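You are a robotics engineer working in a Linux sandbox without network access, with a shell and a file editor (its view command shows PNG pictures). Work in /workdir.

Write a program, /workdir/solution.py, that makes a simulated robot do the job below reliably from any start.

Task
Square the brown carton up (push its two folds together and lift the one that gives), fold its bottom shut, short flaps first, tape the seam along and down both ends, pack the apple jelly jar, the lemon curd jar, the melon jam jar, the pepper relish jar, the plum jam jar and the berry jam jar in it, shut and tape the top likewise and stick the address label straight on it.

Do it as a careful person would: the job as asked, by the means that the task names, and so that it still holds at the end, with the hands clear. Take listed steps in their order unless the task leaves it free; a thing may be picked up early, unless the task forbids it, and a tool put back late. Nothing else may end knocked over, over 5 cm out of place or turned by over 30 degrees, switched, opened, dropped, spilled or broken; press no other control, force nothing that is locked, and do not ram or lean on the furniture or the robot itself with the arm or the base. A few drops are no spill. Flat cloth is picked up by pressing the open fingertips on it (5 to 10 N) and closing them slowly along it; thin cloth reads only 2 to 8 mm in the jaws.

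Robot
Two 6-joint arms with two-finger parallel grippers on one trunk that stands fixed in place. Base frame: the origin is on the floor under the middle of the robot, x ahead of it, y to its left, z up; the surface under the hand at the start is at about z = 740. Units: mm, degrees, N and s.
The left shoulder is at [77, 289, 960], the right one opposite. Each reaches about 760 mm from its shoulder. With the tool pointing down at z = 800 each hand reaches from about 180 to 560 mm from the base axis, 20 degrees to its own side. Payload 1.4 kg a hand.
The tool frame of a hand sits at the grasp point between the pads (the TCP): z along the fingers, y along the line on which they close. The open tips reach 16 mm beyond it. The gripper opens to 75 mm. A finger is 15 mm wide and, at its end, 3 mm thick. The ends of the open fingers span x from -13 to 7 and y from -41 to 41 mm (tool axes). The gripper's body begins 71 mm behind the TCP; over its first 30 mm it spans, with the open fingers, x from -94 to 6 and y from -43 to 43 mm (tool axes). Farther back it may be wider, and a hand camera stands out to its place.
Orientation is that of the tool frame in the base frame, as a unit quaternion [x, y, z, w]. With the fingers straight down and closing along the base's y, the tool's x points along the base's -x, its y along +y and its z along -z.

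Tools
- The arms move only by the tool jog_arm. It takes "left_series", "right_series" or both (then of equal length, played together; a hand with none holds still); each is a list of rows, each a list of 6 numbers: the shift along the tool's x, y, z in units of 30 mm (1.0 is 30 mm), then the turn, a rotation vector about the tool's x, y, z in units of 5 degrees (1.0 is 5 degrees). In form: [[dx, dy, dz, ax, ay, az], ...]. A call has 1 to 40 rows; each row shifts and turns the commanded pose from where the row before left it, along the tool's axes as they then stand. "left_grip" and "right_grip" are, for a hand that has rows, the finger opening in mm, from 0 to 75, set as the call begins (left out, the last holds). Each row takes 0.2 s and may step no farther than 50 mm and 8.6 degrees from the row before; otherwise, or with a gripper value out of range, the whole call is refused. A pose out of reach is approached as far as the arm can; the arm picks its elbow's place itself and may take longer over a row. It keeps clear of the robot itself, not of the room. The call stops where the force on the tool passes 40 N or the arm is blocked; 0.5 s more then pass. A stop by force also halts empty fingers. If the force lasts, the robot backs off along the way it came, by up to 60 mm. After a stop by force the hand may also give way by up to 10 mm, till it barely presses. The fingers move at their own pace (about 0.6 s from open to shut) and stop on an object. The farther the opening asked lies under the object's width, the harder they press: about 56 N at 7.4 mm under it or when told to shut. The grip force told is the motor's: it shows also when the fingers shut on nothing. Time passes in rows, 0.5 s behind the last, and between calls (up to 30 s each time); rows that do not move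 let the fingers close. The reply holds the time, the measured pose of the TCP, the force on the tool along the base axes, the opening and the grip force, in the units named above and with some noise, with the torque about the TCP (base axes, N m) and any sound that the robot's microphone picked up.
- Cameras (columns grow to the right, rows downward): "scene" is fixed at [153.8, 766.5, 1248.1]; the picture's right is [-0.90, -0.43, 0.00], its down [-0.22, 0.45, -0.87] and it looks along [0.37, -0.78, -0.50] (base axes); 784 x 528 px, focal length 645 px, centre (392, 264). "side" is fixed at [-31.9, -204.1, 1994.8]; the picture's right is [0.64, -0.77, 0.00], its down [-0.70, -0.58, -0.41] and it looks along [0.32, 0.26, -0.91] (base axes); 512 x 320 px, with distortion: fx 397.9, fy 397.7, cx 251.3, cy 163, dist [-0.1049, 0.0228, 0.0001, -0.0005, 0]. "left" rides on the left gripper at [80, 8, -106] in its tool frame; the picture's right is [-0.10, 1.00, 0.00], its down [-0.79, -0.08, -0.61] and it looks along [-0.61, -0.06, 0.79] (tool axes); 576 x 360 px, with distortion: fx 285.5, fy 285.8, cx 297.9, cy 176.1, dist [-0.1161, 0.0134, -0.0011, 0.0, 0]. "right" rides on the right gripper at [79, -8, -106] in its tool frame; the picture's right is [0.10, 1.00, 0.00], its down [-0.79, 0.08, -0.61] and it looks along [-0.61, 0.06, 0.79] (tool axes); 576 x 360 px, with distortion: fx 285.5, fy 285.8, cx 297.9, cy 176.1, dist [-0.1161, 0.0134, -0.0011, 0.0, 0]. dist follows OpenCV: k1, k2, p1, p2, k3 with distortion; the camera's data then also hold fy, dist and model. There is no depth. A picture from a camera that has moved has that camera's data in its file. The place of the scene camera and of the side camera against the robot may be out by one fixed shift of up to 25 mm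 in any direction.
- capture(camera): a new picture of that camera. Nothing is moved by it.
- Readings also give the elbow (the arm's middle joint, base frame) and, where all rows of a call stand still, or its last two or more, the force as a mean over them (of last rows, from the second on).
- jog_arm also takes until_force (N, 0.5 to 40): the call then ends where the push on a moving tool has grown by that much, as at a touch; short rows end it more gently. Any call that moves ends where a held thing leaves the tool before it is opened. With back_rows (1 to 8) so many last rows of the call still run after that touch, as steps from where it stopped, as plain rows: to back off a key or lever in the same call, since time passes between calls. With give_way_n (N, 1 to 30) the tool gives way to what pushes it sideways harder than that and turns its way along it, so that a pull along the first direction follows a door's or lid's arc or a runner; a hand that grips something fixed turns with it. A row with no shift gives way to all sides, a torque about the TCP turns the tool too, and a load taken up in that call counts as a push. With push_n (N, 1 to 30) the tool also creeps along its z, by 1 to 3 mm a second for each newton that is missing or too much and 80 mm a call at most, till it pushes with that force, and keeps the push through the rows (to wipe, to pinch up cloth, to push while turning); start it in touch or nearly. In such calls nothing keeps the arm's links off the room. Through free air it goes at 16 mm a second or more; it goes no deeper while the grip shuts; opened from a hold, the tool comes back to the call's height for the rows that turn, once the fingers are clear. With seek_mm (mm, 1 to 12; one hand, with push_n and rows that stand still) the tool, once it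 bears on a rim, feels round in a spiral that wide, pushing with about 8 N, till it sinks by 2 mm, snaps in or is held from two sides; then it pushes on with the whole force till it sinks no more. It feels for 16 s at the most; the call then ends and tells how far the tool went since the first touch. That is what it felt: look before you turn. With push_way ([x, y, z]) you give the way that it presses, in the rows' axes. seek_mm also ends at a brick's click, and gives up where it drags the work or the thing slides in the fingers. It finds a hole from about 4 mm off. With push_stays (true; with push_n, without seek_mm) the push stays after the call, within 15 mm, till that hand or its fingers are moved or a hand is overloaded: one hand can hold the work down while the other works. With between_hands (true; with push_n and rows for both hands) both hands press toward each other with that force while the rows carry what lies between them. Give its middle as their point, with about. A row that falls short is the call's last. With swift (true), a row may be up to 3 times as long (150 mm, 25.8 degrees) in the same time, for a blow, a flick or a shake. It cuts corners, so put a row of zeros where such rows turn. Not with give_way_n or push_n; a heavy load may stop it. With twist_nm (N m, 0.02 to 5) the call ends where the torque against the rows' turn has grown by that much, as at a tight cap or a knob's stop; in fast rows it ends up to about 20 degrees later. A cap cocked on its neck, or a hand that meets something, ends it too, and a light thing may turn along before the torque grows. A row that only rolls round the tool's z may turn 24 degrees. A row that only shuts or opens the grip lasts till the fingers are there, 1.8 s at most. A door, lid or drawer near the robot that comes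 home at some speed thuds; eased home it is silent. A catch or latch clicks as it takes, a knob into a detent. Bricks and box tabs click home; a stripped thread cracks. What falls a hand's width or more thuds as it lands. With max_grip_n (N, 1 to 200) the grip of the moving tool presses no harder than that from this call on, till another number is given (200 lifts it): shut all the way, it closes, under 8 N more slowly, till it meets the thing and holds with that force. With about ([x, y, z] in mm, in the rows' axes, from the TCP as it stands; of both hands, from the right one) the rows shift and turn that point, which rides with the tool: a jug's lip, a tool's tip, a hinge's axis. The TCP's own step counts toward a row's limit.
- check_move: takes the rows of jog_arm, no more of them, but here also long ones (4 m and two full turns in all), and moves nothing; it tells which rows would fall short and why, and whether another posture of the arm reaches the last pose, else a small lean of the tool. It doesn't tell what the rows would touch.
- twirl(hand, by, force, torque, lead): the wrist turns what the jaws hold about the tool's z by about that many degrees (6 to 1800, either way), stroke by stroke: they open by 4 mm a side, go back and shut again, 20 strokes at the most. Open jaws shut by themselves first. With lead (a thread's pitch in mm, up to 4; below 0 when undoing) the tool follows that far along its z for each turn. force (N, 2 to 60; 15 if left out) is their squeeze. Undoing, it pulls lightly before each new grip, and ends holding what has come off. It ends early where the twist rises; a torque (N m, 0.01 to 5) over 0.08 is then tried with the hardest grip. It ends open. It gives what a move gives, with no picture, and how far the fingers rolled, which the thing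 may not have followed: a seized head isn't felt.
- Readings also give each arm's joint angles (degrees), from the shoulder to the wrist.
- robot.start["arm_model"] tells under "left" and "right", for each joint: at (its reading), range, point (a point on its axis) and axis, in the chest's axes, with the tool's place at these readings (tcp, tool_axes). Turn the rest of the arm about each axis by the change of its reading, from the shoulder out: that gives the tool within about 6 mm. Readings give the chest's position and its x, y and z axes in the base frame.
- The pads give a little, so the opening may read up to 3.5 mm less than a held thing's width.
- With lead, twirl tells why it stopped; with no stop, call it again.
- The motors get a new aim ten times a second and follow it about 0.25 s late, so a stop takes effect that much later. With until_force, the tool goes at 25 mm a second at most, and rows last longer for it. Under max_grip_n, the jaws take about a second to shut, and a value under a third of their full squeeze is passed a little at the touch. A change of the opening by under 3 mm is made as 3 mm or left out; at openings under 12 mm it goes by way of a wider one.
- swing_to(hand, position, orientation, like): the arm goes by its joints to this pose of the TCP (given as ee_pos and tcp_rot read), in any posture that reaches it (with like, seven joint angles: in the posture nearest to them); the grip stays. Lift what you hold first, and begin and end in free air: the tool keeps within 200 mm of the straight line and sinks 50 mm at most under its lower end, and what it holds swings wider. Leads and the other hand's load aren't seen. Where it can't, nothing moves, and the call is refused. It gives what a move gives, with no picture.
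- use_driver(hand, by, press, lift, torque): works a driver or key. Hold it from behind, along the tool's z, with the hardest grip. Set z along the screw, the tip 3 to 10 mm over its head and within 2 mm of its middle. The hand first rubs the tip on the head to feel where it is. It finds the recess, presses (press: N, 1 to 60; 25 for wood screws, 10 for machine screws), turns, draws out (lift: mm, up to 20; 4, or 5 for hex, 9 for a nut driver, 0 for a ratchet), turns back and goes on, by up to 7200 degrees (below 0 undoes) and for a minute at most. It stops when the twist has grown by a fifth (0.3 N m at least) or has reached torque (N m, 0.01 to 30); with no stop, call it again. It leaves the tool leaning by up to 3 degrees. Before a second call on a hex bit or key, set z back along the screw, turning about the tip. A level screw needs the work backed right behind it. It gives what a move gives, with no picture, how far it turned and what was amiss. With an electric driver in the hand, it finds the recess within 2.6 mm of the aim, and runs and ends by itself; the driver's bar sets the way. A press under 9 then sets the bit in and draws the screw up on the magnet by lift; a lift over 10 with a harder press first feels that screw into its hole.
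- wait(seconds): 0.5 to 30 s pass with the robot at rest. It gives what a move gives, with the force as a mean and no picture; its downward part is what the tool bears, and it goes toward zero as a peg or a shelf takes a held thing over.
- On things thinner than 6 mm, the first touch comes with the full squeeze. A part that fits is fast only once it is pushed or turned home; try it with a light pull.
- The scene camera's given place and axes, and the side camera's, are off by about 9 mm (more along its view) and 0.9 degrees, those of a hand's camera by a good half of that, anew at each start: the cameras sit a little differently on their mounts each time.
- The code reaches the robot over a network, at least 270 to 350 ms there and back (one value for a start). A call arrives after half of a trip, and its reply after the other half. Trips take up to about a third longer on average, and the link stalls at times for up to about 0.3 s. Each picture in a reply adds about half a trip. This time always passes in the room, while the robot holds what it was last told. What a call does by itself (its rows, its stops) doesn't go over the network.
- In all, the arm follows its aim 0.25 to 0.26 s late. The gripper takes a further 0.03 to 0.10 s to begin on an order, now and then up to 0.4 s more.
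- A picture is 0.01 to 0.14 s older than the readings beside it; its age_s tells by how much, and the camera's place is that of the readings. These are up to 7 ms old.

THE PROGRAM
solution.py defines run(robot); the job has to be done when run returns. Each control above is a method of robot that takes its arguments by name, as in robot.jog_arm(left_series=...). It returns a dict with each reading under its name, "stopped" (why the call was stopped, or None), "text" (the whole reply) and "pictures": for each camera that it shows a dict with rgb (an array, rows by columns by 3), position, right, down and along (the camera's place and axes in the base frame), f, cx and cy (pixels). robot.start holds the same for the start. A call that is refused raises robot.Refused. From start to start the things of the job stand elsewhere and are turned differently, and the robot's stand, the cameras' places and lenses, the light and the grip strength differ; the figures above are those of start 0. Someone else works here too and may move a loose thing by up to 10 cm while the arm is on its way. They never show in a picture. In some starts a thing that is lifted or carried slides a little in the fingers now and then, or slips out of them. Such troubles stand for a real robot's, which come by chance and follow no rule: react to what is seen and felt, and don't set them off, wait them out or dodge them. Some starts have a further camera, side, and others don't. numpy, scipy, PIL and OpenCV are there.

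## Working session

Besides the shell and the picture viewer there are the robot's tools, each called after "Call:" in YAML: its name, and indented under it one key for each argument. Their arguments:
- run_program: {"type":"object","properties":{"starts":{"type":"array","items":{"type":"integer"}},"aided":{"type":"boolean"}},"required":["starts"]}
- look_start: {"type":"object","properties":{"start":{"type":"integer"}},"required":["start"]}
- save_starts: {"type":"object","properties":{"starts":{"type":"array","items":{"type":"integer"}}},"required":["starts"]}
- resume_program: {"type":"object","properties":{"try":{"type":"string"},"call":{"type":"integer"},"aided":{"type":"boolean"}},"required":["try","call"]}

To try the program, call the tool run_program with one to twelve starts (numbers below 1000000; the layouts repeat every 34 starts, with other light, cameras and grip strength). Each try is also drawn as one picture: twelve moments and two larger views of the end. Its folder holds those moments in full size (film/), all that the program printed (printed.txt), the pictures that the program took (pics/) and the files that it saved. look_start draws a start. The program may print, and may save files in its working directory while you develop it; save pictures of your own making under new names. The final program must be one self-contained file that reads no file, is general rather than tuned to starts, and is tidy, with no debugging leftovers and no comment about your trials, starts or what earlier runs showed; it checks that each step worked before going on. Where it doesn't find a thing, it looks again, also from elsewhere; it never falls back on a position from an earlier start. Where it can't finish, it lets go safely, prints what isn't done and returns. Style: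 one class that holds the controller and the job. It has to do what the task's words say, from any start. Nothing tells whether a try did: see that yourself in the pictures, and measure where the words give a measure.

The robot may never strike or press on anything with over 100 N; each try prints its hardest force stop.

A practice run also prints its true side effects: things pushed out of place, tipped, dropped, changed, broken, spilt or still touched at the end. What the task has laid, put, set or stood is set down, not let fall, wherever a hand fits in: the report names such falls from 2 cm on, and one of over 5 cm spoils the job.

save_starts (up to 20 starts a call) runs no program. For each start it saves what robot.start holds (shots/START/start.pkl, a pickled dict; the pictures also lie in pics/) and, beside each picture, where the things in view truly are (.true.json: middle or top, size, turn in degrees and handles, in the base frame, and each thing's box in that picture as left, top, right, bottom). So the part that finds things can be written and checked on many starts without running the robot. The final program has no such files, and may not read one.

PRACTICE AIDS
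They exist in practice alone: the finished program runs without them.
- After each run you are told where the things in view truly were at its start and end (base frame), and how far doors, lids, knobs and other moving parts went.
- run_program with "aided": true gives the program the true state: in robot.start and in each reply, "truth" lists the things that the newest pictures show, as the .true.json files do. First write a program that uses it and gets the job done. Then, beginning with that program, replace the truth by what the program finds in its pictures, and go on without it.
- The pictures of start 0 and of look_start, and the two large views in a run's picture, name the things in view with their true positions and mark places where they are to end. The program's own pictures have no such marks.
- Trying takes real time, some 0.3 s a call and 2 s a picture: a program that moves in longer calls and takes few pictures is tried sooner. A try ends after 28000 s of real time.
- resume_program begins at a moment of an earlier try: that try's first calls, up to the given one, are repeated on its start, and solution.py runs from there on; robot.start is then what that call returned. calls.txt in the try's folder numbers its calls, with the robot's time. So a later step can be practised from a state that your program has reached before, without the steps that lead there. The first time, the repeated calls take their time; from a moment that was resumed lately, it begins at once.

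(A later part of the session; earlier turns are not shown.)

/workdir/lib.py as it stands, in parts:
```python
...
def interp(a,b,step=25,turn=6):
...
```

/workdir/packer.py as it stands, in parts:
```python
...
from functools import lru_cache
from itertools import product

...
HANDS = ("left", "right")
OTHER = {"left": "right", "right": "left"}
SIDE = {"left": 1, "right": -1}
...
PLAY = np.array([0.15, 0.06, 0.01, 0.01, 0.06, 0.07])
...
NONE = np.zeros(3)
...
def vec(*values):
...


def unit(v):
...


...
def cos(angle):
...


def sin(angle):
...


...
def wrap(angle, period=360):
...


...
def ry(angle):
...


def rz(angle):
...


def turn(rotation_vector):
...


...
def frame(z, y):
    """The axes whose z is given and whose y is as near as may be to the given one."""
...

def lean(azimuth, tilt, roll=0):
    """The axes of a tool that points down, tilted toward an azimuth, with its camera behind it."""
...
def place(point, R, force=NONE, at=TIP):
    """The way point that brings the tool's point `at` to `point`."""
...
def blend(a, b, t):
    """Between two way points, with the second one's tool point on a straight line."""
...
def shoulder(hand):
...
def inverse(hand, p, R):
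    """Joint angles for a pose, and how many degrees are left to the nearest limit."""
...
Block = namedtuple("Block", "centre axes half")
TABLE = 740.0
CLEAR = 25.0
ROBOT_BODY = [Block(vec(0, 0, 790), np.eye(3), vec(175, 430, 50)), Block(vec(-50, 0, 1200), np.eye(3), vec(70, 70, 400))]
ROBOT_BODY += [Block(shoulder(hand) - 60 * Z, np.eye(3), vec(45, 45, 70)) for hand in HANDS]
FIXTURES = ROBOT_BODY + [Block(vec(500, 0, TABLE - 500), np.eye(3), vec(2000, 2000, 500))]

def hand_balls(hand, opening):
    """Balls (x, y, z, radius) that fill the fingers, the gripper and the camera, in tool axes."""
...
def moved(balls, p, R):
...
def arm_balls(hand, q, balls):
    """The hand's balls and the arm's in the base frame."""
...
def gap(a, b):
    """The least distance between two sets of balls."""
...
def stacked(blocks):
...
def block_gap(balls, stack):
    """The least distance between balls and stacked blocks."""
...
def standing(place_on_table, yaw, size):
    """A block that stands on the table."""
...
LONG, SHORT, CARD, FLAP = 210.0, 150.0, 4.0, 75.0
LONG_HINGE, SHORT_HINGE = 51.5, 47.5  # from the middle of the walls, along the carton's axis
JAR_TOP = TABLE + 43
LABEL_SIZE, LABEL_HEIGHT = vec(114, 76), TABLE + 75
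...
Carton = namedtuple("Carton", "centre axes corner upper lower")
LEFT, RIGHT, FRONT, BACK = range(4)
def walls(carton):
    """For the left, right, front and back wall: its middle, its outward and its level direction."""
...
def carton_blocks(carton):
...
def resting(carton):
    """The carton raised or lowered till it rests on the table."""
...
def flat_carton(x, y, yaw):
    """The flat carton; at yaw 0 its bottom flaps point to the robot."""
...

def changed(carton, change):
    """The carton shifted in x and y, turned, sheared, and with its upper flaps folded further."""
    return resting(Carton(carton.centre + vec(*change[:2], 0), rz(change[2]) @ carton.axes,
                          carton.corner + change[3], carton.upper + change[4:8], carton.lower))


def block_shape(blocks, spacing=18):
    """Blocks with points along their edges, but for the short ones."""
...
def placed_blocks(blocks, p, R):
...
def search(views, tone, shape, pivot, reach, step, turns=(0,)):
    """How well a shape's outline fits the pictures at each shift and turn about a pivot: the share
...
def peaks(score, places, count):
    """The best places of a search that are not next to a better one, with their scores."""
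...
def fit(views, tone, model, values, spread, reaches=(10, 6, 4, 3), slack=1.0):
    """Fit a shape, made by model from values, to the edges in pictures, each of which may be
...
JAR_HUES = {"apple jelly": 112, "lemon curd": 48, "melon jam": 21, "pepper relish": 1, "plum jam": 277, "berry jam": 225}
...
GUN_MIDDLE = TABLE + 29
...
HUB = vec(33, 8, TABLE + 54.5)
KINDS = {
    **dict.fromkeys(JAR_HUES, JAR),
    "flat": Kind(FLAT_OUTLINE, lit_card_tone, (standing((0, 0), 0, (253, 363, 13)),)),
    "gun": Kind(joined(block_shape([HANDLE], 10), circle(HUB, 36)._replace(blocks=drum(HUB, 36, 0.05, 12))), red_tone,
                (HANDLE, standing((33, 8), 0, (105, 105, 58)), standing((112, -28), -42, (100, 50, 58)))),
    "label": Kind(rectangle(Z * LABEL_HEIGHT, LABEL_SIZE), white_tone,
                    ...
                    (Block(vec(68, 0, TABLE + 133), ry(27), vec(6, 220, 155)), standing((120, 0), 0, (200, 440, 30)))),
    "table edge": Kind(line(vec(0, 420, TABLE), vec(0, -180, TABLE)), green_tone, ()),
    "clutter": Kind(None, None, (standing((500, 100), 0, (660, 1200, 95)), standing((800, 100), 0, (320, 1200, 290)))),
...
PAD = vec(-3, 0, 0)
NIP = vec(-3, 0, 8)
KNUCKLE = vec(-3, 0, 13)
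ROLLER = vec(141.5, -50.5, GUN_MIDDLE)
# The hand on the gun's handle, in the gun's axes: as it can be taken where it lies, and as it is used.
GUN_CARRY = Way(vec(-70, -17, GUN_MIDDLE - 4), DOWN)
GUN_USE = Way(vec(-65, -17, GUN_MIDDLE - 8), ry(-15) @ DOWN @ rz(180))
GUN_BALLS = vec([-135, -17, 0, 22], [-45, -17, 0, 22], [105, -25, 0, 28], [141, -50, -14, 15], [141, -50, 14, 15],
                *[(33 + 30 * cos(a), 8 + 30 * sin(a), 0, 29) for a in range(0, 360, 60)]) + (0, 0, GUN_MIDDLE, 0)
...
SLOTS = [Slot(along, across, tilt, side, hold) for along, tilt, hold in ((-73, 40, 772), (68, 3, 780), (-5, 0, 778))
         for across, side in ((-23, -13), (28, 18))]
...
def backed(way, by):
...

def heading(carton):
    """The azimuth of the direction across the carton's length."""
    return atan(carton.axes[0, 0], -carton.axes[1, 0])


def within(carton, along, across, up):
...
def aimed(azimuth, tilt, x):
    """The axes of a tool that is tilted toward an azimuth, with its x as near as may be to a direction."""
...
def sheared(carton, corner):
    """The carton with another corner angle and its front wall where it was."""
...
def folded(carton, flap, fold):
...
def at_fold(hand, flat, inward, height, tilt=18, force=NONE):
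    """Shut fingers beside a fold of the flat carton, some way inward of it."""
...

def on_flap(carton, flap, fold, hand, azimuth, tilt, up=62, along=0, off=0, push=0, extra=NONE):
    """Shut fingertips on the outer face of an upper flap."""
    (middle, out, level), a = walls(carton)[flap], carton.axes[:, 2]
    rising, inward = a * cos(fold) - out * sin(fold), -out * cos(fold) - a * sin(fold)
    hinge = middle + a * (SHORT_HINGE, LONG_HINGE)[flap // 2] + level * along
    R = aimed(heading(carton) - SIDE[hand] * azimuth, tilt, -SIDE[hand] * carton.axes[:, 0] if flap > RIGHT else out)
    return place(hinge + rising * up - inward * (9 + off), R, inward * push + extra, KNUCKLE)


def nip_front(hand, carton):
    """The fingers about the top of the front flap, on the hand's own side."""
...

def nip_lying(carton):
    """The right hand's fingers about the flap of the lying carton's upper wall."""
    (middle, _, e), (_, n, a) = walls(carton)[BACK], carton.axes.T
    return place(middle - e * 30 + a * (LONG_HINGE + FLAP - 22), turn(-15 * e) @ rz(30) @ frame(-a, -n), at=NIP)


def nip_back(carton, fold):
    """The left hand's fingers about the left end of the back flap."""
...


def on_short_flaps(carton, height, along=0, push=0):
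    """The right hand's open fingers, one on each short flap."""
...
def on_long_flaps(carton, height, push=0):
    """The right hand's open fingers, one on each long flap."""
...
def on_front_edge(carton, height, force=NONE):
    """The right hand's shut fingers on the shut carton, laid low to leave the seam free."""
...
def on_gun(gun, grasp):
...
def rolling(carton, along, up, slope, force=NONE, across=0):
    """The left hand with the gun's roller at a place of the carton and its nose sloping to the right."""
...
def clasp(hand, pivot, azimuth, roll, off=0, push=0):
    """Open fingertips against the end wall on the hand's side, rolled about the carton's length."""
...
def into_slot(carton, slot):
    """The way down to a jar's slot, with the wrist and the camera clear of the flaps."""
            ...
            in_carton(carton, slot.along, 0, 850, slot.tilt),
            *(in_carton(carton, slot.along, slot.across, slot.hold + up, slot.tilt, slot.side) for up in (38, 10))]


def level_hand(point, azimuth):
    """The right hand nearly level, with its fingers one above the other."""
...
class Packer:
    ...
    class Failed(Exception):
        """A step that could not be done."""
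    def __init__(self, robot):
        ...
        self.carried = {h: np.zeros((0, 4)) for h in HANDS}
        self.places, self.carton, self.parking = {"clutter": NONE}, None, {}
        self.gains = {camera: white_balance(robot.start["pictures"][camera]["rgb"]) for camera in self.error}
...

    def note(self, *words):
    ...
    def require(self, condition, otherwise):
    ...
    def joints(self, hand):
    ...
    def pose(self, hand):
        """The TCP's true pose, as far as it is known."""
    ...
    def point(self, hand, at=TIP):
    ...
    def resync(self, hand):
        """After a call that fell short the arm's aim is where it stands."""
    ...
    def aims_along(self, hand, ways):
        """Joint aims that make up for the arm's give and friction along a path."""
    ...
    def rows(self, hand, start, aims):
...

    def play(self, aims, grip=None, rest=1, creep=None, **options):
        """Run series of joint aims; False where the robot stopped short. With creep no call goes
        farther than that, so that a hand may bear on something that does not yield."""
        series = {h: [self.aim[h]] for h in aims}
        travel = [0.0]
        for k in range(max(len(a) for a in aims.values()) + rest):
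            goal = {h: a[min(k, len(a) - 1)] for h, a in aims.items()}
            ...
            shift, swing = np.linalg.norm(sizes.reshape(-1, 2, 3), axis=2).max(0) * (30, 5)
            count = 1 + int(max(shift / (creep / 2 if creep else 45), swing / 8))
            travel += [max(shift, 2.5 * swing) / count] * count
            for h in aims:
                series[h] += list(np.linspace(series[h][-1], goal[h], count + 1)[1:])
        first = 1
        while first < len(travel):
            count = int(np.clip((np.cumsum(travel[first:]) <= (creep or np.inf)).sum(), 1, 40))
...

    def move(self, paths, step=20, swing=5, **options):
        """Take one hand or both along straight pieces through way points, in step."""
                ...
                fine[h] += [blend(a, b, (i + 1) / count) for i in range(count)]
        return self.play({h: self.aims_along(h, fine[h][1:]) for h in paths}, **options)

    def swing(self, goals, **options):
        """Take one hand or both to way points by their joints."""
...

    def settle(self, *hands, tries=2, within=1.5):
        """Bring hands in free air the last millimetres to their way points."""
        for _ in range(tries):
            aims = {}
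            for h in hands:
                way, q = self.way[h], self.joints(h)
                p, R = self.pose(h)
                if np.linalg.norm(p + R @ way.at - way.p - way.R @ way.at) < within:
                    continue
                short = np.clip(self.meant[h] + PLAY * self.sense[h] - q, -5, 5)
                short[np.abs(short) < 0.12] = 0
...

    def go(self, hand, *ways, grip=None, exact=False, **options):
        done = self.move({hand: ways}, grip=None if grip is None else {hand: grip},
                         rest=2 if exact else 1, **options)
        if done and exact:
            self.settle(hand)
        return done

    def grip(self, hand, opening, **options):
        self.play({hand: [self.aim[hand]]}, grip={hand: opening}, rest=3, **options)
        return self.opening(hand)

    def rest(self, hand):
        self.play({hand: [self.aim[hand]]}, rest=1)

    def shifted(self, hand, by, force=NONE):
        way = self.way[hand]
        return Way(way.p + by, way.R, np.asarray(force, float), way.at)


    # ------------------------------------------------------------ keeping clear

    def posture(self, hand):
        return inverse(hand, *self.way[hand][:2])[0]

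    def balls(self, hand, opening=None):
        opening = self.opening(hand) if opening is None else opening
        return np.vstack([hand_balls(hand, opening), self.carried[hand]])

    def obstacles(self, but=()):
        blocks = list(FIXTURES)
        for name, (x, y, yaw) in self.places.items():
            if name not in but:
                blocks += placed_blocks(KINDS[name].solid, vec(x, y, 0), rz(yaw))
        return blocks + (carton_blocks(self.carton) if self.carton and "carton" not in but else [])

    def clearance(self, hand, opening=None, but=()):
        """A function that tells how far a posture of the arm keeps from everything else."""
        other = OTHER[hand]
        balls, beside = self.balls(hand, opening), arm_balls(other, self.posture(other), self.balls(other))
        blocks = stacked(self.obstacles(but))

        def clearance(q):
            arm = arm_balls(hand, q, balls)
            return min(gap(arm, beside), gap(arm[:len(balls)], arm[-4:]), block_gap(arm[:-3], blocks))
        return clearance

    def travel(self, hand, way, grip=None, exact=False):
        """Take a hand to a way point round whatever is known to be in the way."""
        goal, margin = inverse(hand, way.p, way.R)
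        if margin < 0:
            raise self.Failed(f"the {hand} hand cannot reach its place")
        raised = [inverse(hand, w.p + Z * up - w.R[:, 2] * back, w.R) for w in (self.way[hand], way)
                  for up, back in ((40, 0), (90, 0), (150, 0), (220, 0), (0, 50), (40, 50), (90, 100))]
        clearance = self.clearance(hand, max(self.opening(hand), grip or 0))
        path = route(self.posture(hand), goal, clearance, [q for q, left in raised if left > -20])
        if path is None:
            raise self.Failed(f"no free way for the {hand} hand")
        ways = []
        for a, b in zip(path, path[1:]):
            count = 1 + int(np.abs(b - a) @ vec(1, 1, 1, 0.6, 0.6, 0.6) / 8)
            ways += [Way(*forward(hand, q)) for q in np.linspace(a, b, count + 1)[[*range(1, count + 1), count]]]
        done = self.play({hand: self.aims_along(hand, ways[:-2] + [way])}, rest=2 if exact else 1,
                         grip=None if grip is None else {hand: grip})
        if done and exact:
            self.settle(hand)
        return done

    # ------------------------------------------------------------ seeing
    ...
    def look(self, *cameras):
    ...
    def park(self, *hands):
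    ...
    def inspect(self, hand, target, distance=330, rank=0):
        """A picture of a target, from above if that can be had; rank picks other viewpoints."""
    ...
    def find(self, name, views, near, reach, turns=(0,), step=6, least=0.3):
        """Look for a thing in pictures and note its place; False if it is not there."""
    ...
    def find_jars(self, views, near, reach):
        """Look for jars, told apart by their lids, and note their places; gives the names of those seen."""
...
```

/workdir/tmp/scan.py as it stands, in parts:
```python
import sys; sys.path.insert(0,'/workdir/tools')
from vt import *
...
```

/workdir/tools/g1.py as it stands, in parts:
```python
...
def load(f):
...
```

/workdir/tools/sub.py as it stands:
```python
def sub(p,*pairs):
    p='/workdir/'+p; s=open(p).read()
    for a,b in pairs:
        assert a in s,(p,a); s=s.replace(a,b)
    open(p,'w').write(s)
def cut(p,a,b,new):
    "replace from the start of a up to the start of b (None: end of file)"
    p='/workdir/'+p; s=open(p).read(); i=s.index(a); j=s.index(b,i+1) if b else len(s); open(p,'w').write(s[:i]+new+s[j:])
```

```bash
cd /workdir; python3 - <<'E'
import sys; sys.path.insert(0,'/workdir/tools')
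from sub import *
sub('src/40_motion.py',
('''"""Run series of joint aims; False where the robot stopped short. With creep no call goes
        farther than that, so that a hand may bear on something that does not yield."""''','''"""Run series of joint aims; fails where the robot stops short."""'''),
('def play(self, aims, grip=None, rest=1, creep=None, **options):','def play(self, aims, grip=None, rest=1):'),
('        travel = [0.0]\n',''),
('''            count = 1 + int(max(shift / (creep / 2 if creep else 45), swing / 8))
            travel += [max(shift, 2.5 * swing) / count] * count
''','''            count = 1 + int(max(shift / 45, swing / 8))
'''))
cut('src/40_motion.py','        first = 1\n','    def move(','''        for first in range(1, min(map(len, series.values())), 40):
            call = {h + "_grip": float(opening) for h, opening in (grip or {}).items()}
            for h in aims:
                part = series[h][first:first + 40]
                call[h + "_series"] = self.rows(h, self.aim[h], part).tolist()
                self.aim[h] = part[-1]
            self.reading = self.robot.jog_arm(**call)
            why = self.reading["stopped"] or ""
            if "held thing left" in why and not self.holding:
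                first += int(re.search(r"row (\\d+)", why)[1]) - 1
                self.aim.update({h: self.joints(h) for h in aims})
                return self.play({h: series[h][first:] for h in aims}, grip, 0)
            if why or "out of reach" in self.reading["text"]:
                for h in aims:
                    self.resync(h)
                raise self.Failed(why or "a place was out of reach")

''')
sub('src/40_motion.py',("        return self.play({h: self.aims_along(h, fine[h][1:]) for h in paths}, **options)","        self.play({h: self.aims_along(h, fine[h][1:]) for h in paths}, **options)"))
cut('src/40_motion.py','    def swing(','    def settle(','')
cut('src/40_motion.py','    def go(','    def posture(','''    def go(self, hand, *ways, grip=None, exact=False, **options):
        self.move({hand: ways}, grip=None if grip is None else {hand: grip}, rest=2 if exact else 1, **options)
        if exact:
            self.settle(hand)

    def grip(self, hand, opening):
        self.play({hand: [self.aim[hand]]}, grip={hand: opening}, rest=3)
        return self.opening(hand)

    def rest(self, hand):
        self.play({hand: [self.aim[hand]]}, rest=1)

    def shifted(self, hand, by):
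        return self.way[hand]._replace(p=self.way[hand].p + by, force=NONE)

    def miss(self, hand):
        """From where the hand is meant to be to where it is."""
        way = self.way[hand]
        return self.point(hand, way.at) - way.p - way.R @ way.at

    def feel(self, ways, tries=2):
        """Press hands on surfaces with their way points' forces; gives how far beyond these the surfaces lie."""
        depths = dict.fromkeys(ways, 0.0)
        for _ in range(tries):
            self.move({h: [w._replace(p=w.p + unit(w.force) * depths[h])] for h, w in ways.items()}, step=5, rest=2)
            depths = {h: depths[h] + self.miss(h) @ unit(w.force) for h, w in ways.items()}
        return depths

    # ------------------------------------------------------------ keeping clear

''')
sub('src/40_motion.py',
('''                way, q = self.way[h], self.joints(h)
                p, R = self.pose(h)
                if np.linalg.norm(p + R @ way.at - way.p - way.R @ way.at) < within:
                    continue
                short = np.clip(self.meant[h] + PLAY * self.sense[h] - q, -5, 5)''','''                if np.linalg.norm(self.miss(h)) < 1.5:
                    continue
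                short = np.clip(self.meant[h] + PLAY * self.sense[h] - self.joints(h), -5, 5)'''),
('def settle(self, *hands, tries=2, within=1.5):','def settle(self, *hands):'),('for _ in range(tries):\n            aims = {}','for _ in range(2):\n            aims = {}'))
cut('src/40_motion.py','    def obstacles(','    def travel(','''    def obstacles(self, but=()):
        things = {name: placed_blocks(KINDS[name].solid, vec(x, y, 0), rz(yaw)) for name, (x, y, yaw) in self.places.items()}
        things.update(table=[TABLE_TOP], carton=carton_blocks(self.carton) if self.carton else [])
        return stacked(ROBOT_BODY + [b for name, blocks in things.items() if name not in but for b in blocks])

    def clearance(self, hand, opening=None, but=()):
        """A function that tells how far a posture of the arm keeps from everything else."""
        other = OTHER[hand]
        balls, beside = self.balls(hand, opening), arm_balls(other, self.posture(other), self.balls(other))
        blocks = self.obstacles([*but, self.holding])

        def clearance(q):
            arm = arm_balls(hand, q, balls)
            return min(np.inf if other in but else gap(arm, beside),
                       gap(arm[:len(balls)], arm[-4:]), block_gap(arm[:-3], blocks))
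        return clearance

    def room(self, hand, opening, but=()):
        """A function that tells how much room, in reach and among things, a hand has at way points."""
        clearance = self.clearance(hand, opening, [*but, OTHER[hand]])

        def room(*ways):
            postures, margins = zip(*(inverse(hand, way.p, way.R) for way in ways))
            reach = min(margins)
            return min(CLEAR, 2 * reach, *(map(clearance, postures) if reach > 0 else ())) + min(reach, 30) / 20
        return room

    def room_for(self, blocks, but=()):
        """How far blocks on the table keep from the things there."""
        points = block_shape(blocks, 40).points
        return min(CLEAR, block_gap(np.column_stack([points, 0 * points[:, 0]]), self.obstacles([*but, "table"])))

''')
cut('src/40_motion.py','        done = self.play({hand: self.aims_along(hand, ways[:-2]',None,'''        self.play({hand: self.aims_along(hand, ways[:-2] + [way])}, rest=2 if exact else 1,
                  grip=None if grip is None else {hand: grip})
        if exact:
            self.settle(hand)

''')
sub('src/40_motion.py',('''        if margin < 0:
            raise self.Failed(f"the {hand} hand cannot reach its place")
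        raised = [''','''        self.require(margin > -5, f"the {hand} hand cannot reach its place")
        above = ['''),('for q, left in raised if','for q, left in above if'),
('''        if path is None:
            raise self.Failed(f"no free way for the {hand} hand")
''','''        self.require(path is not None, f"there is no free way for the {hand} hand")
'''),
('self.places, self.carton, self.parking = {"clutter": NONE}, None, {}','self.places, self.parking, self.packed = {"clutter": NONE}, {}, []\n        self.carton = self.gun_home = None'))
sub('src/30_shapes.py',('FIXTURES = ROBOT_BODY + [Block(vec(500, 0, TABLE - 500), np.eye(3), vec(2000, 2000, 500))]','TABLE_TOP = Block(vec(500, 0, TABLE - 500), np.eye(3), vec(2000, 2000, 500))'))
sub('src/33_things.py',('def changed(','''def upright(x, y, yaw=0, upper=0, lower=0):
    """The squared carton with an end up; at yaw 0 its front wall faces the robot."""
    axes = rz(yaw) @ np.column_stack([-Y, X, Z])
    return resting(Carton(vec(x, y, 0), axes, 90.0, np.zeros(4) + upper, np.zeros(4) + lower))


def changed('''))
cut('src/39_poses.py','def nip_lying(','def nip_back(','''def nip_upper(carton, bend=0):
    """The right hand's fingers about the flap of the wall that is uppermost in the lying carton."""
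    (middle, _, e), (_, n, a) = walls(carton)[BACK], carton.axes.T
    R = turn(-bend * e) @ turn(30 * n) @ frame(-a, -n)
    return place(middle - e * 30 + a * (LONG_HINGE + FLAP - 22), R, at=NIP)


''')
sub('src/39_poses.py',('''def on_flap(carton, flap, fold, hand, azimuth, tilt, up=62, along=0, off=0, push=0, extra=NONE):
    """Shut fingertips on the outer face of an upper flap."""
    (middle, out, level), a = walls(carton)[flap], carton.axes[:, 2]
''','''def on_flap(carton, flap, fold, azimuth, tilt, up=62, along=0, off=0, push=0, extra=NONE):
    """Shut fingertips on an upper flap: the left hand's on the left or back one, else the right hand's."""
    (middle, out, level), (e, _, a) = walls(carton)[flap], carton.axes.T
    side = 1 if flap in (LEFT, BACK) else -1
'''),('R = aimed(heading(carton) - SIDE[hand] * azimuth, tilt, -SIDE[hand] * carton.axes[:, 0] if flap > RIGHT else out)','R = aimed(heading(carton) - side * azimuth, tilt, -side * e if flap > RIGHT else out)'))
E
cat > src/55_watching.py <<'E'

    # ------------------------------------------------------------ following things

    def locate(self, name, views, reach):
        """Look for a thing near where it was; False if it is not there."""
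        if name in JAR_HUES:
            return name in self.find_jars(views, self.places[name], reach)
        turns = np.arange(-8, 9, 4) if reach < 50 else np.arange(-40, 41, 8)
        return self.find(name, views, self.places[name], reach, turns, 6 if reach < 50 else 12)

    def seek(self, hand, name):
        """Find a thing again, from more and more places."""
        views = []
        for rank in range(4):
            views += self.inspect(hand, vec(*self.places[name][:2], TABLE + 30), rank=rank)
            if any(self.locate(name, views, reach) for reach in (36, 144, 144 + 48 * rank)):
                return
        raise self.Failed(f"cannot find the {name}")

    def approach(self, hand, name, hover, opening):
        """Bring a hand to hover(place) of a thing, and see from there that the thing is still in that place."""
        for _ in range(4):
            before = self.places[name]
            self.travel(hand, hover(before), grip=opening, exact=True)
            if not self.locate(name, self.look(hand), 24):
                self.seek(hand, name)
            elif np.linalg.norm(self.places[name][:2] - before[:2]) < 12:
                return
        raise self.Failed(f"the {name} does not stay in its place")

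    def fitted(self, views, guess, reach):
        """The carton fitted to its outline in pictures, and the share of the outline that was found."""
        shape, turns = block_shape(carton_blocks(guess)), np.arange(-12, 13, 4) * (1 + reach // 60)
        for shift, _ in peaks(*search(views, card_tone, shape, guess.centre, reach, reach / 6, turns), 1):
            guess = changed(guess, np.r_[shift, np.zeros(5)])
        spread = np.r_[10, 10, 4, 1.5 if guess.corner > 80 else 6, np.where(guess.upper > 0, 8, 4)]
        change, share = fit(views, card_tone, lambda v: block_shape(carton_blocks(changed(guess, v))),
                            np.zeros(8), spread, (14, 9, 6, 4, 3))
        return changed(guess, change), share

    def track(self, hand, *others):
        """Look at the opened carton with a free hand, and note how it stands: about as it is
        thought to, or as one of the other guesses."""
        views = []
        for rank in range(3):
            views += self.inspect(hand, self.carton.centre, rank=rank) + self.look("scene")[rank > 0:]
            for reach in (36, 120):
                carton, share = max((self.fitted(views, guess, reach) for guess in (self.carton, *others)),
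                                    key=lambda result: result[1])
                self.note("carton", reach, share)
                if share > 0.35:
                    self.carton = carton
                    return
        raise self.Failed("cannot make out how the carton stands")
E
cat > src/60_jars.py <<'E'

    # ------------------------------------------------------------ carrying

    def take(self, hand, name, width, weight=0, centre=NONE, balls=()):
        """Shut the fingers on a thing of about that width, and from now on reckon with its load."""
        opening = self.grip(hand, max(width - 10, 0))
        self.require(abs(opening - width) < min(5, 0.75 * width), f"the {hand} hand missed the {name}")
        self.holding, self.load[hand], self.carried[hand] = name, (weight, centre), np.reshape(balls, (-1, 4))

    def release(self, hand, opening):
        self.holding, self.load[hand], self.carried[hand] = None, (0.0, NONE), np.zeros((0, 4))
        self.grip(hand, opening)

    def set_down(self, hand, way, opening):
        """Lower what is held till something bears it, and let it go."""
        self.go(hand, raised(way, 8), step=10)
        self.load[hand] = (0.0, NONE)
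        self.go(hand, raised(way, -2), step=5, exact=False)
        self.release(hand, opening)

    # ------------------------------------------------------------ the jars

    def jar_hold(self, hand, name, spot, tilt, height):
        """The roomiest way to hold a jar that stands on a spot, with its room."""
        room = self.room(hand, 75, [name])
        ways = [place(vec(*spot[:2], height), lean(azimuth, tilt), at=PAD) for azimuth in range(-180, 180, 10)]
        return max(((room(way, over(way), raised(way, 60)), way) for way in ways), key=lambda result: result[0])

    def pick_jar(self, hand, name, tilt, height):
        self.approach(hand, name, lambda spot: over(self.jar_hold(hand, name, spot, tilt, height)[1]), 75)
        way = place(vec(*self.places[name][:2], height), self.way[hand].R, at=PAD)
        self.go(hand, over(way, 0.6), way, step=10, exact=True)
        middle = PAD + way.R.T @ Z * ((TABLE + JAR_TOP) / 2 - height)
        self.take(hand, name, 50, 2.7, middle, [*middle, 33])
        self.go(hand, raised(way, 25), step=10)

    def free_spots(self, name, xs, ys):
        """Spots on the table where a jar has room."""
        obstacles, edge = self.obstacles([name, "table"]), self.places["table edge"][0]
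        return [vec(x, y, 0) for y, x in product(ys, xs)
                if x > edge + 42 and block_gap(vec([x, y, JAR_TOP, 26]), obstacles) > 35]

    def jar_move(self, name):
        """A hand, a tilt and a way point that bring a jar aside, or else nearer; None if there is none."""
        first = max(self.places["table edge"][0] + 45, 250)
        aside = [spot for spot in self.free_spots(name, first + np.arange(3) * 88, ASIDE - np.arange(4) * 88)
                 if self.jar_hold("right", name, spot, SLOTS[list(JAR_HUES).index(name)].tilt, 778)[0] > 10]
        nearer = [spot for spot in self.free_spots(name, range(600, 419, -60), range(-240, 1, 60))
                  if np.linalg.norm(spot - shoulder("right")) < np.linalg.norm(self.places[name] - shoulder("right")) - 30]
        for hand, spots, tilts in (("right", aside, (10, 25, 40)), ("right", nearer, (50, 58)), ("left", nearer, (30, 42, 50, 58))):
            for tilt in tilts:
                if self.jar_hold(hand, name, self.places[name], tilt, 774)[0] > (6 if tilt < 58 else -3):
                    for spot in spots:
                        room, way = self.jar_hold(hand, name, spot, tilt, 774)
                        if room > 4:
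                            return hand, tilt, way
        return None

    def jars_in_the_way(self):
        names = [name for name in JAR_HUES if self.places[name][1] > ASIDE + 25]
        return sorted(names, key=lambda name: np.linalg.norm(self.places[name] - shoulder("right")))

    def clear_table(self):
        """Stand the jars at the side, and fetch those behind the carton once that has been drawn nearer."""
        for _ in range(14):
            waiting = self.jars_in_the_way()
            if not waiting:
                return
            name, move = next(((name, move) for name in waiting if (move := self.jar_move(name))), (None, None))
            if not move:
                self.slide_flat(self.turning_spot())
                self.require(any(map(self.jar_move, waiting)), f"cannot reach the {waiting[0]}")
                continue
            hand, tilt, way = move
            self.park(OTHER[hand])
            self.pick_jar(hand, name, tilt, 774)
            self.travel(hand, raised(way, 25))
            self.set_down(hand, way, 75)
            self.places[name] = vec(*(way.p + way.R @ PAD)[:2], 0)
            self.go(hand, over(way))
            if not self.locate(name, self.look(hand), 24):
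                self.seek(hand, name)
        raise self.Failed("the jars do not stay aside")

    def pack(self):
        self.park("left")
        for name, slot in zip(JAR_HUES, SLOTS):
            if name in self.packed:
                continue
            self.track("right")
            self.pick_jar("right", name, slot.tilt, slot.hold)
            above, entry, *inside, down = into_slot(self.carton, slot)
            self.travel("right", above)
            self.go("right", entry, exact=True)
            self.go("right", *inside, step=10, exact=True)
            self.set_down("right", down, 60)
            self.packed.append(name)
            del self.places[name]
            self.go("right", *inside[::-1], entry, above, step=10)
E
cat > src/65_opening.py <<'E'

    # ------------------------------------------------------------ opening the carton

    def flat_room(self, flat, more=0):
        """How far the flat carton, made that much longer, keeps from other things and from tipping off the table."""
        blocks = [standing(flat, flat[2], (2 * (LONG_HINGE + FLAP), LONG + SHORT + more, 13))]
        return min(self.room_for(blocks, ["flat"]), flat[0] - self.places["table edge"][0] - 60)

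    def turning_spot(self):
        """A near place of the flat carton where it can be turned any way."""
        spots = [vec(x, y, 0) for x, y in product(range(380, 481, 20), range(-80, 221, 20))]
        return max(spots, key=lambda spot: min(self.flat_room(spot + (0, 0, yaw)) for yaw in (-55, -35, 35, 55)) - spot[0] / 20)

    def opening_spot(self):
        """Where both hands have room to open the flat carton and to stand it up."""
        rooms = {hand: self.room(hand, 0, ["flat", "table"]) for hand in HANDS}

        def room(flat):
            lying = opened(flat)
            steps = [{hand: at_fold(hand, flat, -14, 0) for hand in HANDS}, *(opening_ways(flat, corner) for corner in (0, 60, 94))]
            return min(self.flat_room(flat, 20), self.room_for(carton_blocks(lying), ["flat"]),
                       rooms["right"](nip_upper(lying, 15), backed(nip_upper(lying, 15), 45)),
                       *(rooms[hand](*(ways[hand] for ways in steps)) for hand in HANDS))
        spots = [vec(x, y, 0) for x, y in product(range(460, 511, 10), range(-40, 241, 20))]
        return max(spots, key=lambda flat: min(room(flat), 20) - np.linalg.norm(flat - (490, 90, 0)) / 20)

    def flat_path(self, goal):
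        """Places through which the flat carton may slide to a goal: straight, or by way of a turn elsewhere."""
        start = self.places["flat"] * (1, 1, 0) + Z * wrap(self.places["flat"][2])
        spot = self.turning_spot()
        paths = [[start, goal], [start, spot + Z * start[2], goal], [start, spot + Z * start[2], spot, goal],
                 [start, vec(spot[0], *start[1:]), spot + Z * start[2], spot, goal], [start, start - 40 * Y, spot, goal]]
        paths = [np.vstack([np.linspace(a, b, 2 + int(np.linalg.norm((b - a) * (1, 1, 3)) / 15))[1:]
                            for a, b in zip(path, path[1:])]) for path in paths]
        return np.vstack([start, min(paths, key=lambda path: sum((CLEAR - self.flat_room(flat)) ** 2 + 10 for flat in path))])

    def slide_flat(self, goal):
        """Press the left hand's open fingertips on the flat carton and slide it to a place."""
        self.park("right")
        for _ in range(6):
            self.seek("left", "flat")
            off = self.places["flat"] - goal
            if np.linalg.norm(off[:2]) < 12 and abs(wrap(off[2])) < 4:
                return
            path, room = self.flat_path(goal), self.room("left", 75, ["flat", "table"])

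            def stroke(offset, azimuth, tilt):
                ways = (place(vec(*flat[:2], TABLE + 12) + rz(flat[2]) @ offset, lean(azimuth + flat[2], tilt)) for flat in path)
                return list(takewhile(lambda way: room(way, raised(way, 50)) > 8, ways))
            strokes = (stroke(*hold) for hold in product((NONE, -60 * X, 60 * X, 70 * Y, -70 * Y), range(-180, 180, 20), (0, 16)))
            ways = max(strokes, key=lambda ways: len(ways) and len(ways) + room(ways[0], ways[-1]) / 10)
            self.require(len(ways) > 1, "cannot slide the flat carton")
            self.travel("left", raised(ways[0], 45), grip=75, exact=True)
            depth = self.feel({"left": ways[0]._replace(force=-6 * Z)})["left"]
            self.require(abs(depth) < 9, "the hand did not come down on the flat carton")
            steps = np.diff([way.p for way in ways], axis=0)
            self.go("left", *(raised(way, -depth)._replace(force=step * (1, 1, 0) / 8 - 6 * Z)
                              for way, step in zip(ways[1:], steps)), step=16)
            self.go("left", ways[-1], raised(ways[-1], 50))
            self.places["flat"] = path[len(ways) - 1]
        raise self.Failed("the flat carton does not go to its place")

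    def square_up(self):
        """Push the folds together and lift the right one, which gives."""
        self.slide_flat(self.opening_spot())
        flat = self.places["flat"]
        for hand in HANDS:
            self.travel(hand, at_fold(hand, flat, -14, 50), grip=0)
        self.move({hand: [at_fold(hand, flat, -14, 15)] for hand in HANDS}, step=12)
        self.settle(*HANDS)
        sunk = self.feel({hand: at_fold(hand, flat, -14, 0, force=-3 * Z) for hand in HANDS})
        self.move({hand: [at_fold(hand, flat, -14, 4 - sunk[hand])] for hand in HANDS})
        met = self.feel({hand: at_fold(hand, flat, -4, 3 - sunk[hand], force=-5 * SIDE[hand] * Y) for hand in HANDS})
        self.require(abs(sum(met.values()) + 4) < 12, "the fingers did not meet the carton's folds")
        felt = {hand: (met[hand] - 4, 3 - sunk[hand]) for hand in HANDS}

        def follow(*stages):
            steps = [opening_ways(flat, corner, squeeze, felt) for corner, squeeze in stages]
            self.move({hand: [ways[hand] for ways in steps] for hand in HANDS}, step=5, rest=2)
            return np.linalg.norm(self.point("left") - self.point("right"))
        for squeeze in (11.5, 13, 14.5):
            shut = follow((0, squeeze))
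            follow((10, squeeze))
            if follow((20, squeeze - 1.5), (35, 6)) < shut - 7:
                break
            follow((15, 8), (0, 5))
        else:
            raise self.Failed("the carton's fold does not give")
        follow((50, 4), (58, 3), (70, 3), (80, 3), (94, 3))
        self.move({"right": [self.shifted("right", by) for by in ((0, -45, -5), (0, -110, -25), (0, -150, -25), (0, -150, 60))],
                   "left": [self.shifted("left", by) for by in (NONE, NONE, (0, 30, 10), (0, 60, 80))]}, step=5)
        del self.places["flat"]
        self.carton = opened(flat)

    def work_spot(self, lower):
        """The carton, with its lower flaps folded that far, where both hands have room to shut and tape it."""
        edge = self.places["table edge"][0]
        spots = [upright(x, y, lower=lower) for x, y in product(range(370, 461, 10), range(-40, 21, 10))]
        return max(spots, key=lambda carton: min(
            self.room_for(carton_blocks(carton), ["carton", "gun"]), carton.centre[0] - edge - (40 if lower else 72))
            - np.linalg.norm(carton.centre[:2] - (400, -20)) / 5)

    def stand_up(self):
        """Take the opened carton by a flap and stand it on its top flaps."""
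        self.park("left")
        self.track("right", *(resting(sheared(self.carton, corner)) for corner in (35, 47, 70)))
        goal = sheared(self.work_spot(0), self.carton.corner)
        start, end = nip_upper(self.carton, 15), nip_upper(goal)
        self.travel("right", backed(start, 45), grip=40, exact=True)
        self.go("right", start, step=8)
        self.take("right", "carton", 2.6)
        self.go("right", *(raised(blend(start, end, t), 60 * sin(180 * t) + 10 * t) for t in np.linspace(0.2, 1, 5)), step=12)
        self.go("right", raised(end, -4), step=5)
        self.release("right", 30)
        self.carton = goal
        self.go("right", backed(end, 50))
E
cat > src/70_shutting.py <<'E'

    # ------------------------------------------------------------ folding the flaps

    def nip(self, hand, way):
        self.travel(hand, backed(way, 45), grip=36, exact=True)
        self.go(hand, way, step=8)
        self.take(hand, "carton's flap", 2.6)

    def fold_short_flap(self, flap):
        """One hand holds the front flap; the other pushes the carton square and the short flap well in."""
        hand, holder = HANDS[flap], HANDS[1 - flap]
        self.track("right")
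        self.park(hand)
        self.nip(holder, nip_front(holder, self.carton))
        if not self.carton.lower.any():
            self.carton = sheared(self.work_spot(0), self.carton.corner)._replace(upper=self.carton.upper)
            way = nip_front(holder, self.carton)
            self.go(holder, raised(self.way[holder], 4), raised(way, 4), way, step=8, exact=True)
        square = sheared(self.carton, 90)

        def pushing(corner, fold, push=0, sideways=0, off=0):
            carton = sheared(square, corner)
            return on_flap(carton, flap, fold, np.interp(corner, (45, 90), (45, 70)), np.interp(fold, (0, 90), (45, 22)),
                           along=5, off=off, push=push, extra=-walls(carton)[flap][1] * sideways)
        first = min(self.carton.corner, 90)
        self.travel(hand, pushing(first, 0, off=30), grip=0, exact=True)
        stages = [(first, 0, 1), (max(first, 75), 7, 3), (max(first, 86), 10, 3), (90, 20, 4), (90, 35, 4), (90, 50, 4, 0.5),
                  (90, 70, 4, 1), (90, 85, 4, 2), (90, 100, 4, 2), (90, 112, 4, 1), (90, 124, 4)]
        self.go(hand, *(pushing(*stage) for stage in stages), step=6)
        reached = np.linalg.norm(self.miss(hand)) < 22
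        self.go(hand, *(pushing(90, fold) for fold in (110, 90, 70, 50, 30)), pushing(90, 20, off=30), step=8)
        self.release(holder, 36)
        self.go(holder, backed(self.way[holder], 50))
        self.carton = folded(square, flap, 66) if reached else self.carton
        self.require(reached, "a short flap does not go down")

    def fold_back_flap(self):
        """The right hand holds both short flaps down while the left one turns the back flap over them."""
        self.park("left")
        self.track("right")
        carton = self.carton
        holding = [on_flap(carton, LEFT, fold, 72, 64, 30, 15, off, push)
                   for fold, off, push in ((45, 25, 0), (60, 0, 0), (80, 0, 3), (90, 0, 5))]
        self.travel("left", holding[0], grip=0, exact=True)
        self.go("left", *holding[1:], step=6)
        self.travel("right", on_short_flaps(carton, 80, 18), grip=75)
        self.go("right", on_short_flaps(carton, 50, 15), exact=True)
        self.go("right", *(on_short_flaps(carton, *stage) for stage in ((24, 9, 1), (13, 4, 2.5), (3, 0, 4))), step=5)
        self.carton = carton._replace(upper=vec(90, 90, 0, 0))
        self.go("left", self.shifted("left", (0, 10, 15)), self.shifted("left", (0, 70, 45)), step=10)
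        self.nip("left", nip_back(carton, 0))
        self.go("left", *(nip_back(carton, fold) for fold in range(10, 61, 10)), step=6)
        self.go("right", on_short_flaps(carton, 20), on_short_flaps(carton, 80, 30), on_short_flaps(carton, 100, 150))
        self.go("left", nip_back(carton, 50), nip_back(carton, 38))
        self.release("left", 30)
        self.go("left", backed(nip_back(carton, 38), 45))
        self.carton = carton._replace(upper=vec(80, 80, 0, 35))

    def fold_front_flap(self):
        """The left hand holds the back flap flat till the front flap is over the short ones, too."""
        self.park("left")
        self.track("right")
        self.travel("left", on_flap(self.carton, BACK, 33, 60, 50, 58, -15, 22), grip=0, exact=True)
        self.go("left", *(on_flap(self.carton, BACK, fold, 60, 50, 58, -15, -1, push, -Z * down)
                          for fold, push, down in ((33, 0, 2), (45, 4, 2), (60, 4, 2), (75, 4, 2), (90, 4, 4))), step=6)
        self.carton = self.carton._replace(upper=vec(90, 90, 0, 90))
        self.track("right")
        carton, n = self.carton, self.carton.axes[:, 1]
        hold = on_flap(carton, BACK, 90, 70, 22, 55, -35, -1, 7)
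        self.go("left", hold, step=6)

        def pushing(fold, push=0, off=-1):
            return on_flap(carton, FRONT, fold, 60, np.interp(fold, (30, 90), (50, 28)), np.interp(fold, (60, 90), (64, 58)),
                           22, off, push)
        self.travel("right", pushing(0, off=22), grip=0, exact=True)
        ways = [pushing(fold, min(6, fold / 3)) for fold in (0, 8, 18, 30, 48, 62)]
        self.move({"right": ways, "left": [hold._replace(force=-9 * Z - 0.7 * n * (way.force @ n)) for way in ways]}, step=6)
        self.go("left", on_flap(carton, BACK, 70, 70, 22, 60, -40, push=2), on_flap(carton, BACK, 45, 70, 22, 64, -50), step=6)
        self.go("left", self.shifted("left", (0, 90, 40)))
        self.go("right", pushing(78, 7), pushing(92, 9), step=6)
        self.go("right", pushing(70, 2), pushing(45), pushing(40, off=25), step=6)
        self.carton = carton._replace(upper=vec(85, 85, 50, 50))

    # ------------------------------------------------------------ taping

    def take_gun(self, grasp):
        self.approach("left", "gun", lambda gun: raised(on_gun(gun, grasp), 75), 75)
        way = on_gun(self.places["gun"], grasp)
        self.go("left", raised(way, 45), way, step=10, exact=True)
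        self.take("left", "gun", 21.8, 3.8, grasp.R.T @ (vec(20, 0, GUN_MIDDLE) - grasp.p),
                  moved(GUN_BALLS, -grasp.R.T @ grasp.p, grasp.R.T))
        self.go("left", raised(way, 20), step=8)

    def put_gun(self, gun, grasp):
        way = on_gun(gun, grasp)
        self.travel("left", raised(way, 20), exact=True)
        self.set_down("left", way, 75)
        self.places["gun"] = gun
        self.go("left", raised(way, 75))

    def ready_gun(self):
        """Lay the gun so that the left hand can take it the way it is used, away from the carton."""
        self.park("right")
        self.seek("left", "gun")
        if self.gun_home is None:
            self.gun_home = self.places["gun"]
        room, edge = self.room("left", 75, ["gun", "table"]), self.places["table edge"][0]
        hub = vec(*self.gun_home[:2], 0) + rz(self.gun_home[2]) @ HUB
        beside = np.vstack([moved(hand_balls("left", 50), *clasp("left", vec(390, -20, 815), 0, roll, 30)[:2]) for roll in (-30, 60)])

        def merit(gun):
            ways = [raised(on_gun(gun, grasp), up) for grasp in (GUN_CARRY, GUN_USE) for up in (0, 75)]
            blocks = placed_blocks(KINDS["gun"].solid, vec(*gun[:2], 0), rz(gun[2]))
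            return min(room(*ways), self.room_for(blocks, ["gun"]), 12) + min(block_gap(beside, stacked(blocks)), CLEAR) / 10
        guns = [vec(*(vec(x, y, 0) - rz(yaw) @ HUB)[:2], yaw) for x, y, yaw in
                product(np.arange(edge + 70, 580, 30), hub[1] - np.arange(0, 100, 30), range(-100, -19, 10))]
        gun = max(guns, key=lambda gun: merit(gun) - np.linalg.norm(gun - self.gun_home) / 200)
        self.take_gun(GUN_CARRY)
        self.put_gun(gun, GUN_CARRY)

    def return_gun(self):
        self.take_gun(GUN_CARRY)
        self.put_gun(self.gun_home, GUN_CARRY)
        self.seek("left", "gun")
        off = self.places["gun"] - self.gun_home
        self.require(np.linalg.norm(off[:2]) < 25 and abs(wrap(off[2])) < 12, "the gun is not back in its place")

    def roll_on_top(self, start, end):
        """Press the roller on the seam and draw it along."""
        carton = self.carton
        sunk = self.feel({"left": rolling(carton, start, ON_TOP, 18, -3 * Z)})["left"]
        self.require(abs(sunk) < 15, "the gun did not come down on the seam")
        self.go("left", *(rolling(carton, along, ON_TOP - sunk, 18, -5.5 * Z) for along in (start, end)), step=6)
        self.go("left", rolling(carton, end - 4, ON_TOP - sunk + 2, 18))

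    def roll_on_end(self, hand, heights, slope, hold):
        """Press the roller on the end wall at that hand's side and draw it along, while the right hand holds the carton."""
        carton, side = self.carton, SIDE[hand]
        for up, push in ((heights[0], 1.5), (heights[0], 4.5), (heights[1], 4.5), (heights[1], 0)):
            way = rolling(carton, -side * ON_END, up, slope, X * side * push)
            self.move({"left": [way], "right": [hold._replace(force=hold.force - way.force / 2)]}, step=3.5)

    def tack(self):
        """The right hand presses the long flaps shut, and a short strip of tape keeps them so."""
        self.park("right")
        if self.holding != "gun":
            self.take_gun(GUN_USE)
        self.travel("left", rolling(self.carton, -220, 110, 15))
        self.track("right")
        carton = self.carton
        self.travel("right", on_long_flaps(carton, 62), grip=75, exact=True)
        self.go("right", *(on_long_flaps(carton, *stage) for stage in ((40, 1), (28, 4), (15, 7), (5, 9), (0, 11))), step=5)
        self.require(abs(self.miss("right")[2]) < 12, "the long flaps do not go down")
        self.carton = carton._replace(upper=np.full(4, 90.0))
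        self.go("left", rolling(carton, -150, 105, 18), rolling(carton, -20, 88, 18), exact=True)
        self.roll_on_top(-20, -88)
        self.go("left", rolling(carton, -110, 80, 18), rolling(carton, -240, 90, 15), step=8)
        self.go("right", on_long_flaps(carton, 0), on_long_flaps(carton, 62), step=8)

    def tape(self):
        """One strip up the right end, along the seam and down the left end."""
        self.track("right")
        carton = self.carton
        self.travel("right", on_front_edge(carton, 25), grip=0, exact=True)
        sunk = self.feel({"right": on_front_edge(carton, 0, -3 * Z)})["right"]
        self.require(abs(sunk) < 12, "the hand did not come down on the carton")
        hold = on_front_edge(carton, -sunk, -9 * Z)
        self.go("right", hold)
        self.go("left", *(rolling(carton, *stage) for stage in ((-150, 100, 15, NONE, 15), (0, 95, 15, NONE, 15), (142, 88, 20),
                                                                (142, 55, 12), (136, 8, 10))), exact=True)
        self.roll_on_end("right", (8, 42), 10, hold)
        self.go("left", rolling(carton, 128, 74, 14), rolling(carton, 100, 74, 18), step=5)
        self.roll_on_top(97, -88)
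        self.go("left", rolling(carton, -105, 75, 25), rolling(carton, -130, 70, 40), rolling(carton, -132, 38, 50), step=5)
        self.roll_on_end("left", (36, 8), 50, hold)
        self.go("left", rolling(carton, -230, 30, 30), rolling(carton, -260, 110, 15), step=10)
        self.go("right", on_front_edge(carton, 0), on_front_edge(carton, 60), step=8)
        self.park("right")
        self.put_gun(self.places["gun"], GUN_USE)
E
cat > src/75_turning.py <<'E'

    # ------------------------------------------------------------ turning and shifting the carton

    def clasps(self, carton, goal, grip_point, rolls):
        """Way points, for each hand, that lift the carton by its ends and turn it as the rolls tell
        onto the place of a goal, and the cartons between."""
        turned = rolls[0] - rolls[1]
        steps = []
        for t, up in [(0, 0), (0, 12), *((t, 12) for t in np.linspace(0.1, 1, 10)), (1, -3)]:
            share = min(1, 2 * t)
            yaw = heading(carton) * (1 - share)
            axes = rz(yaw) @ ry(turned * t) @ rz(-heading(carton)) @ carton.axes
            pivot = within(carton, *grip_point) * (1 - share) + vec(*goal, 0) * share
            between = resting(carton._replace(centre=pivot - axes @ grip_point, axes=axes))
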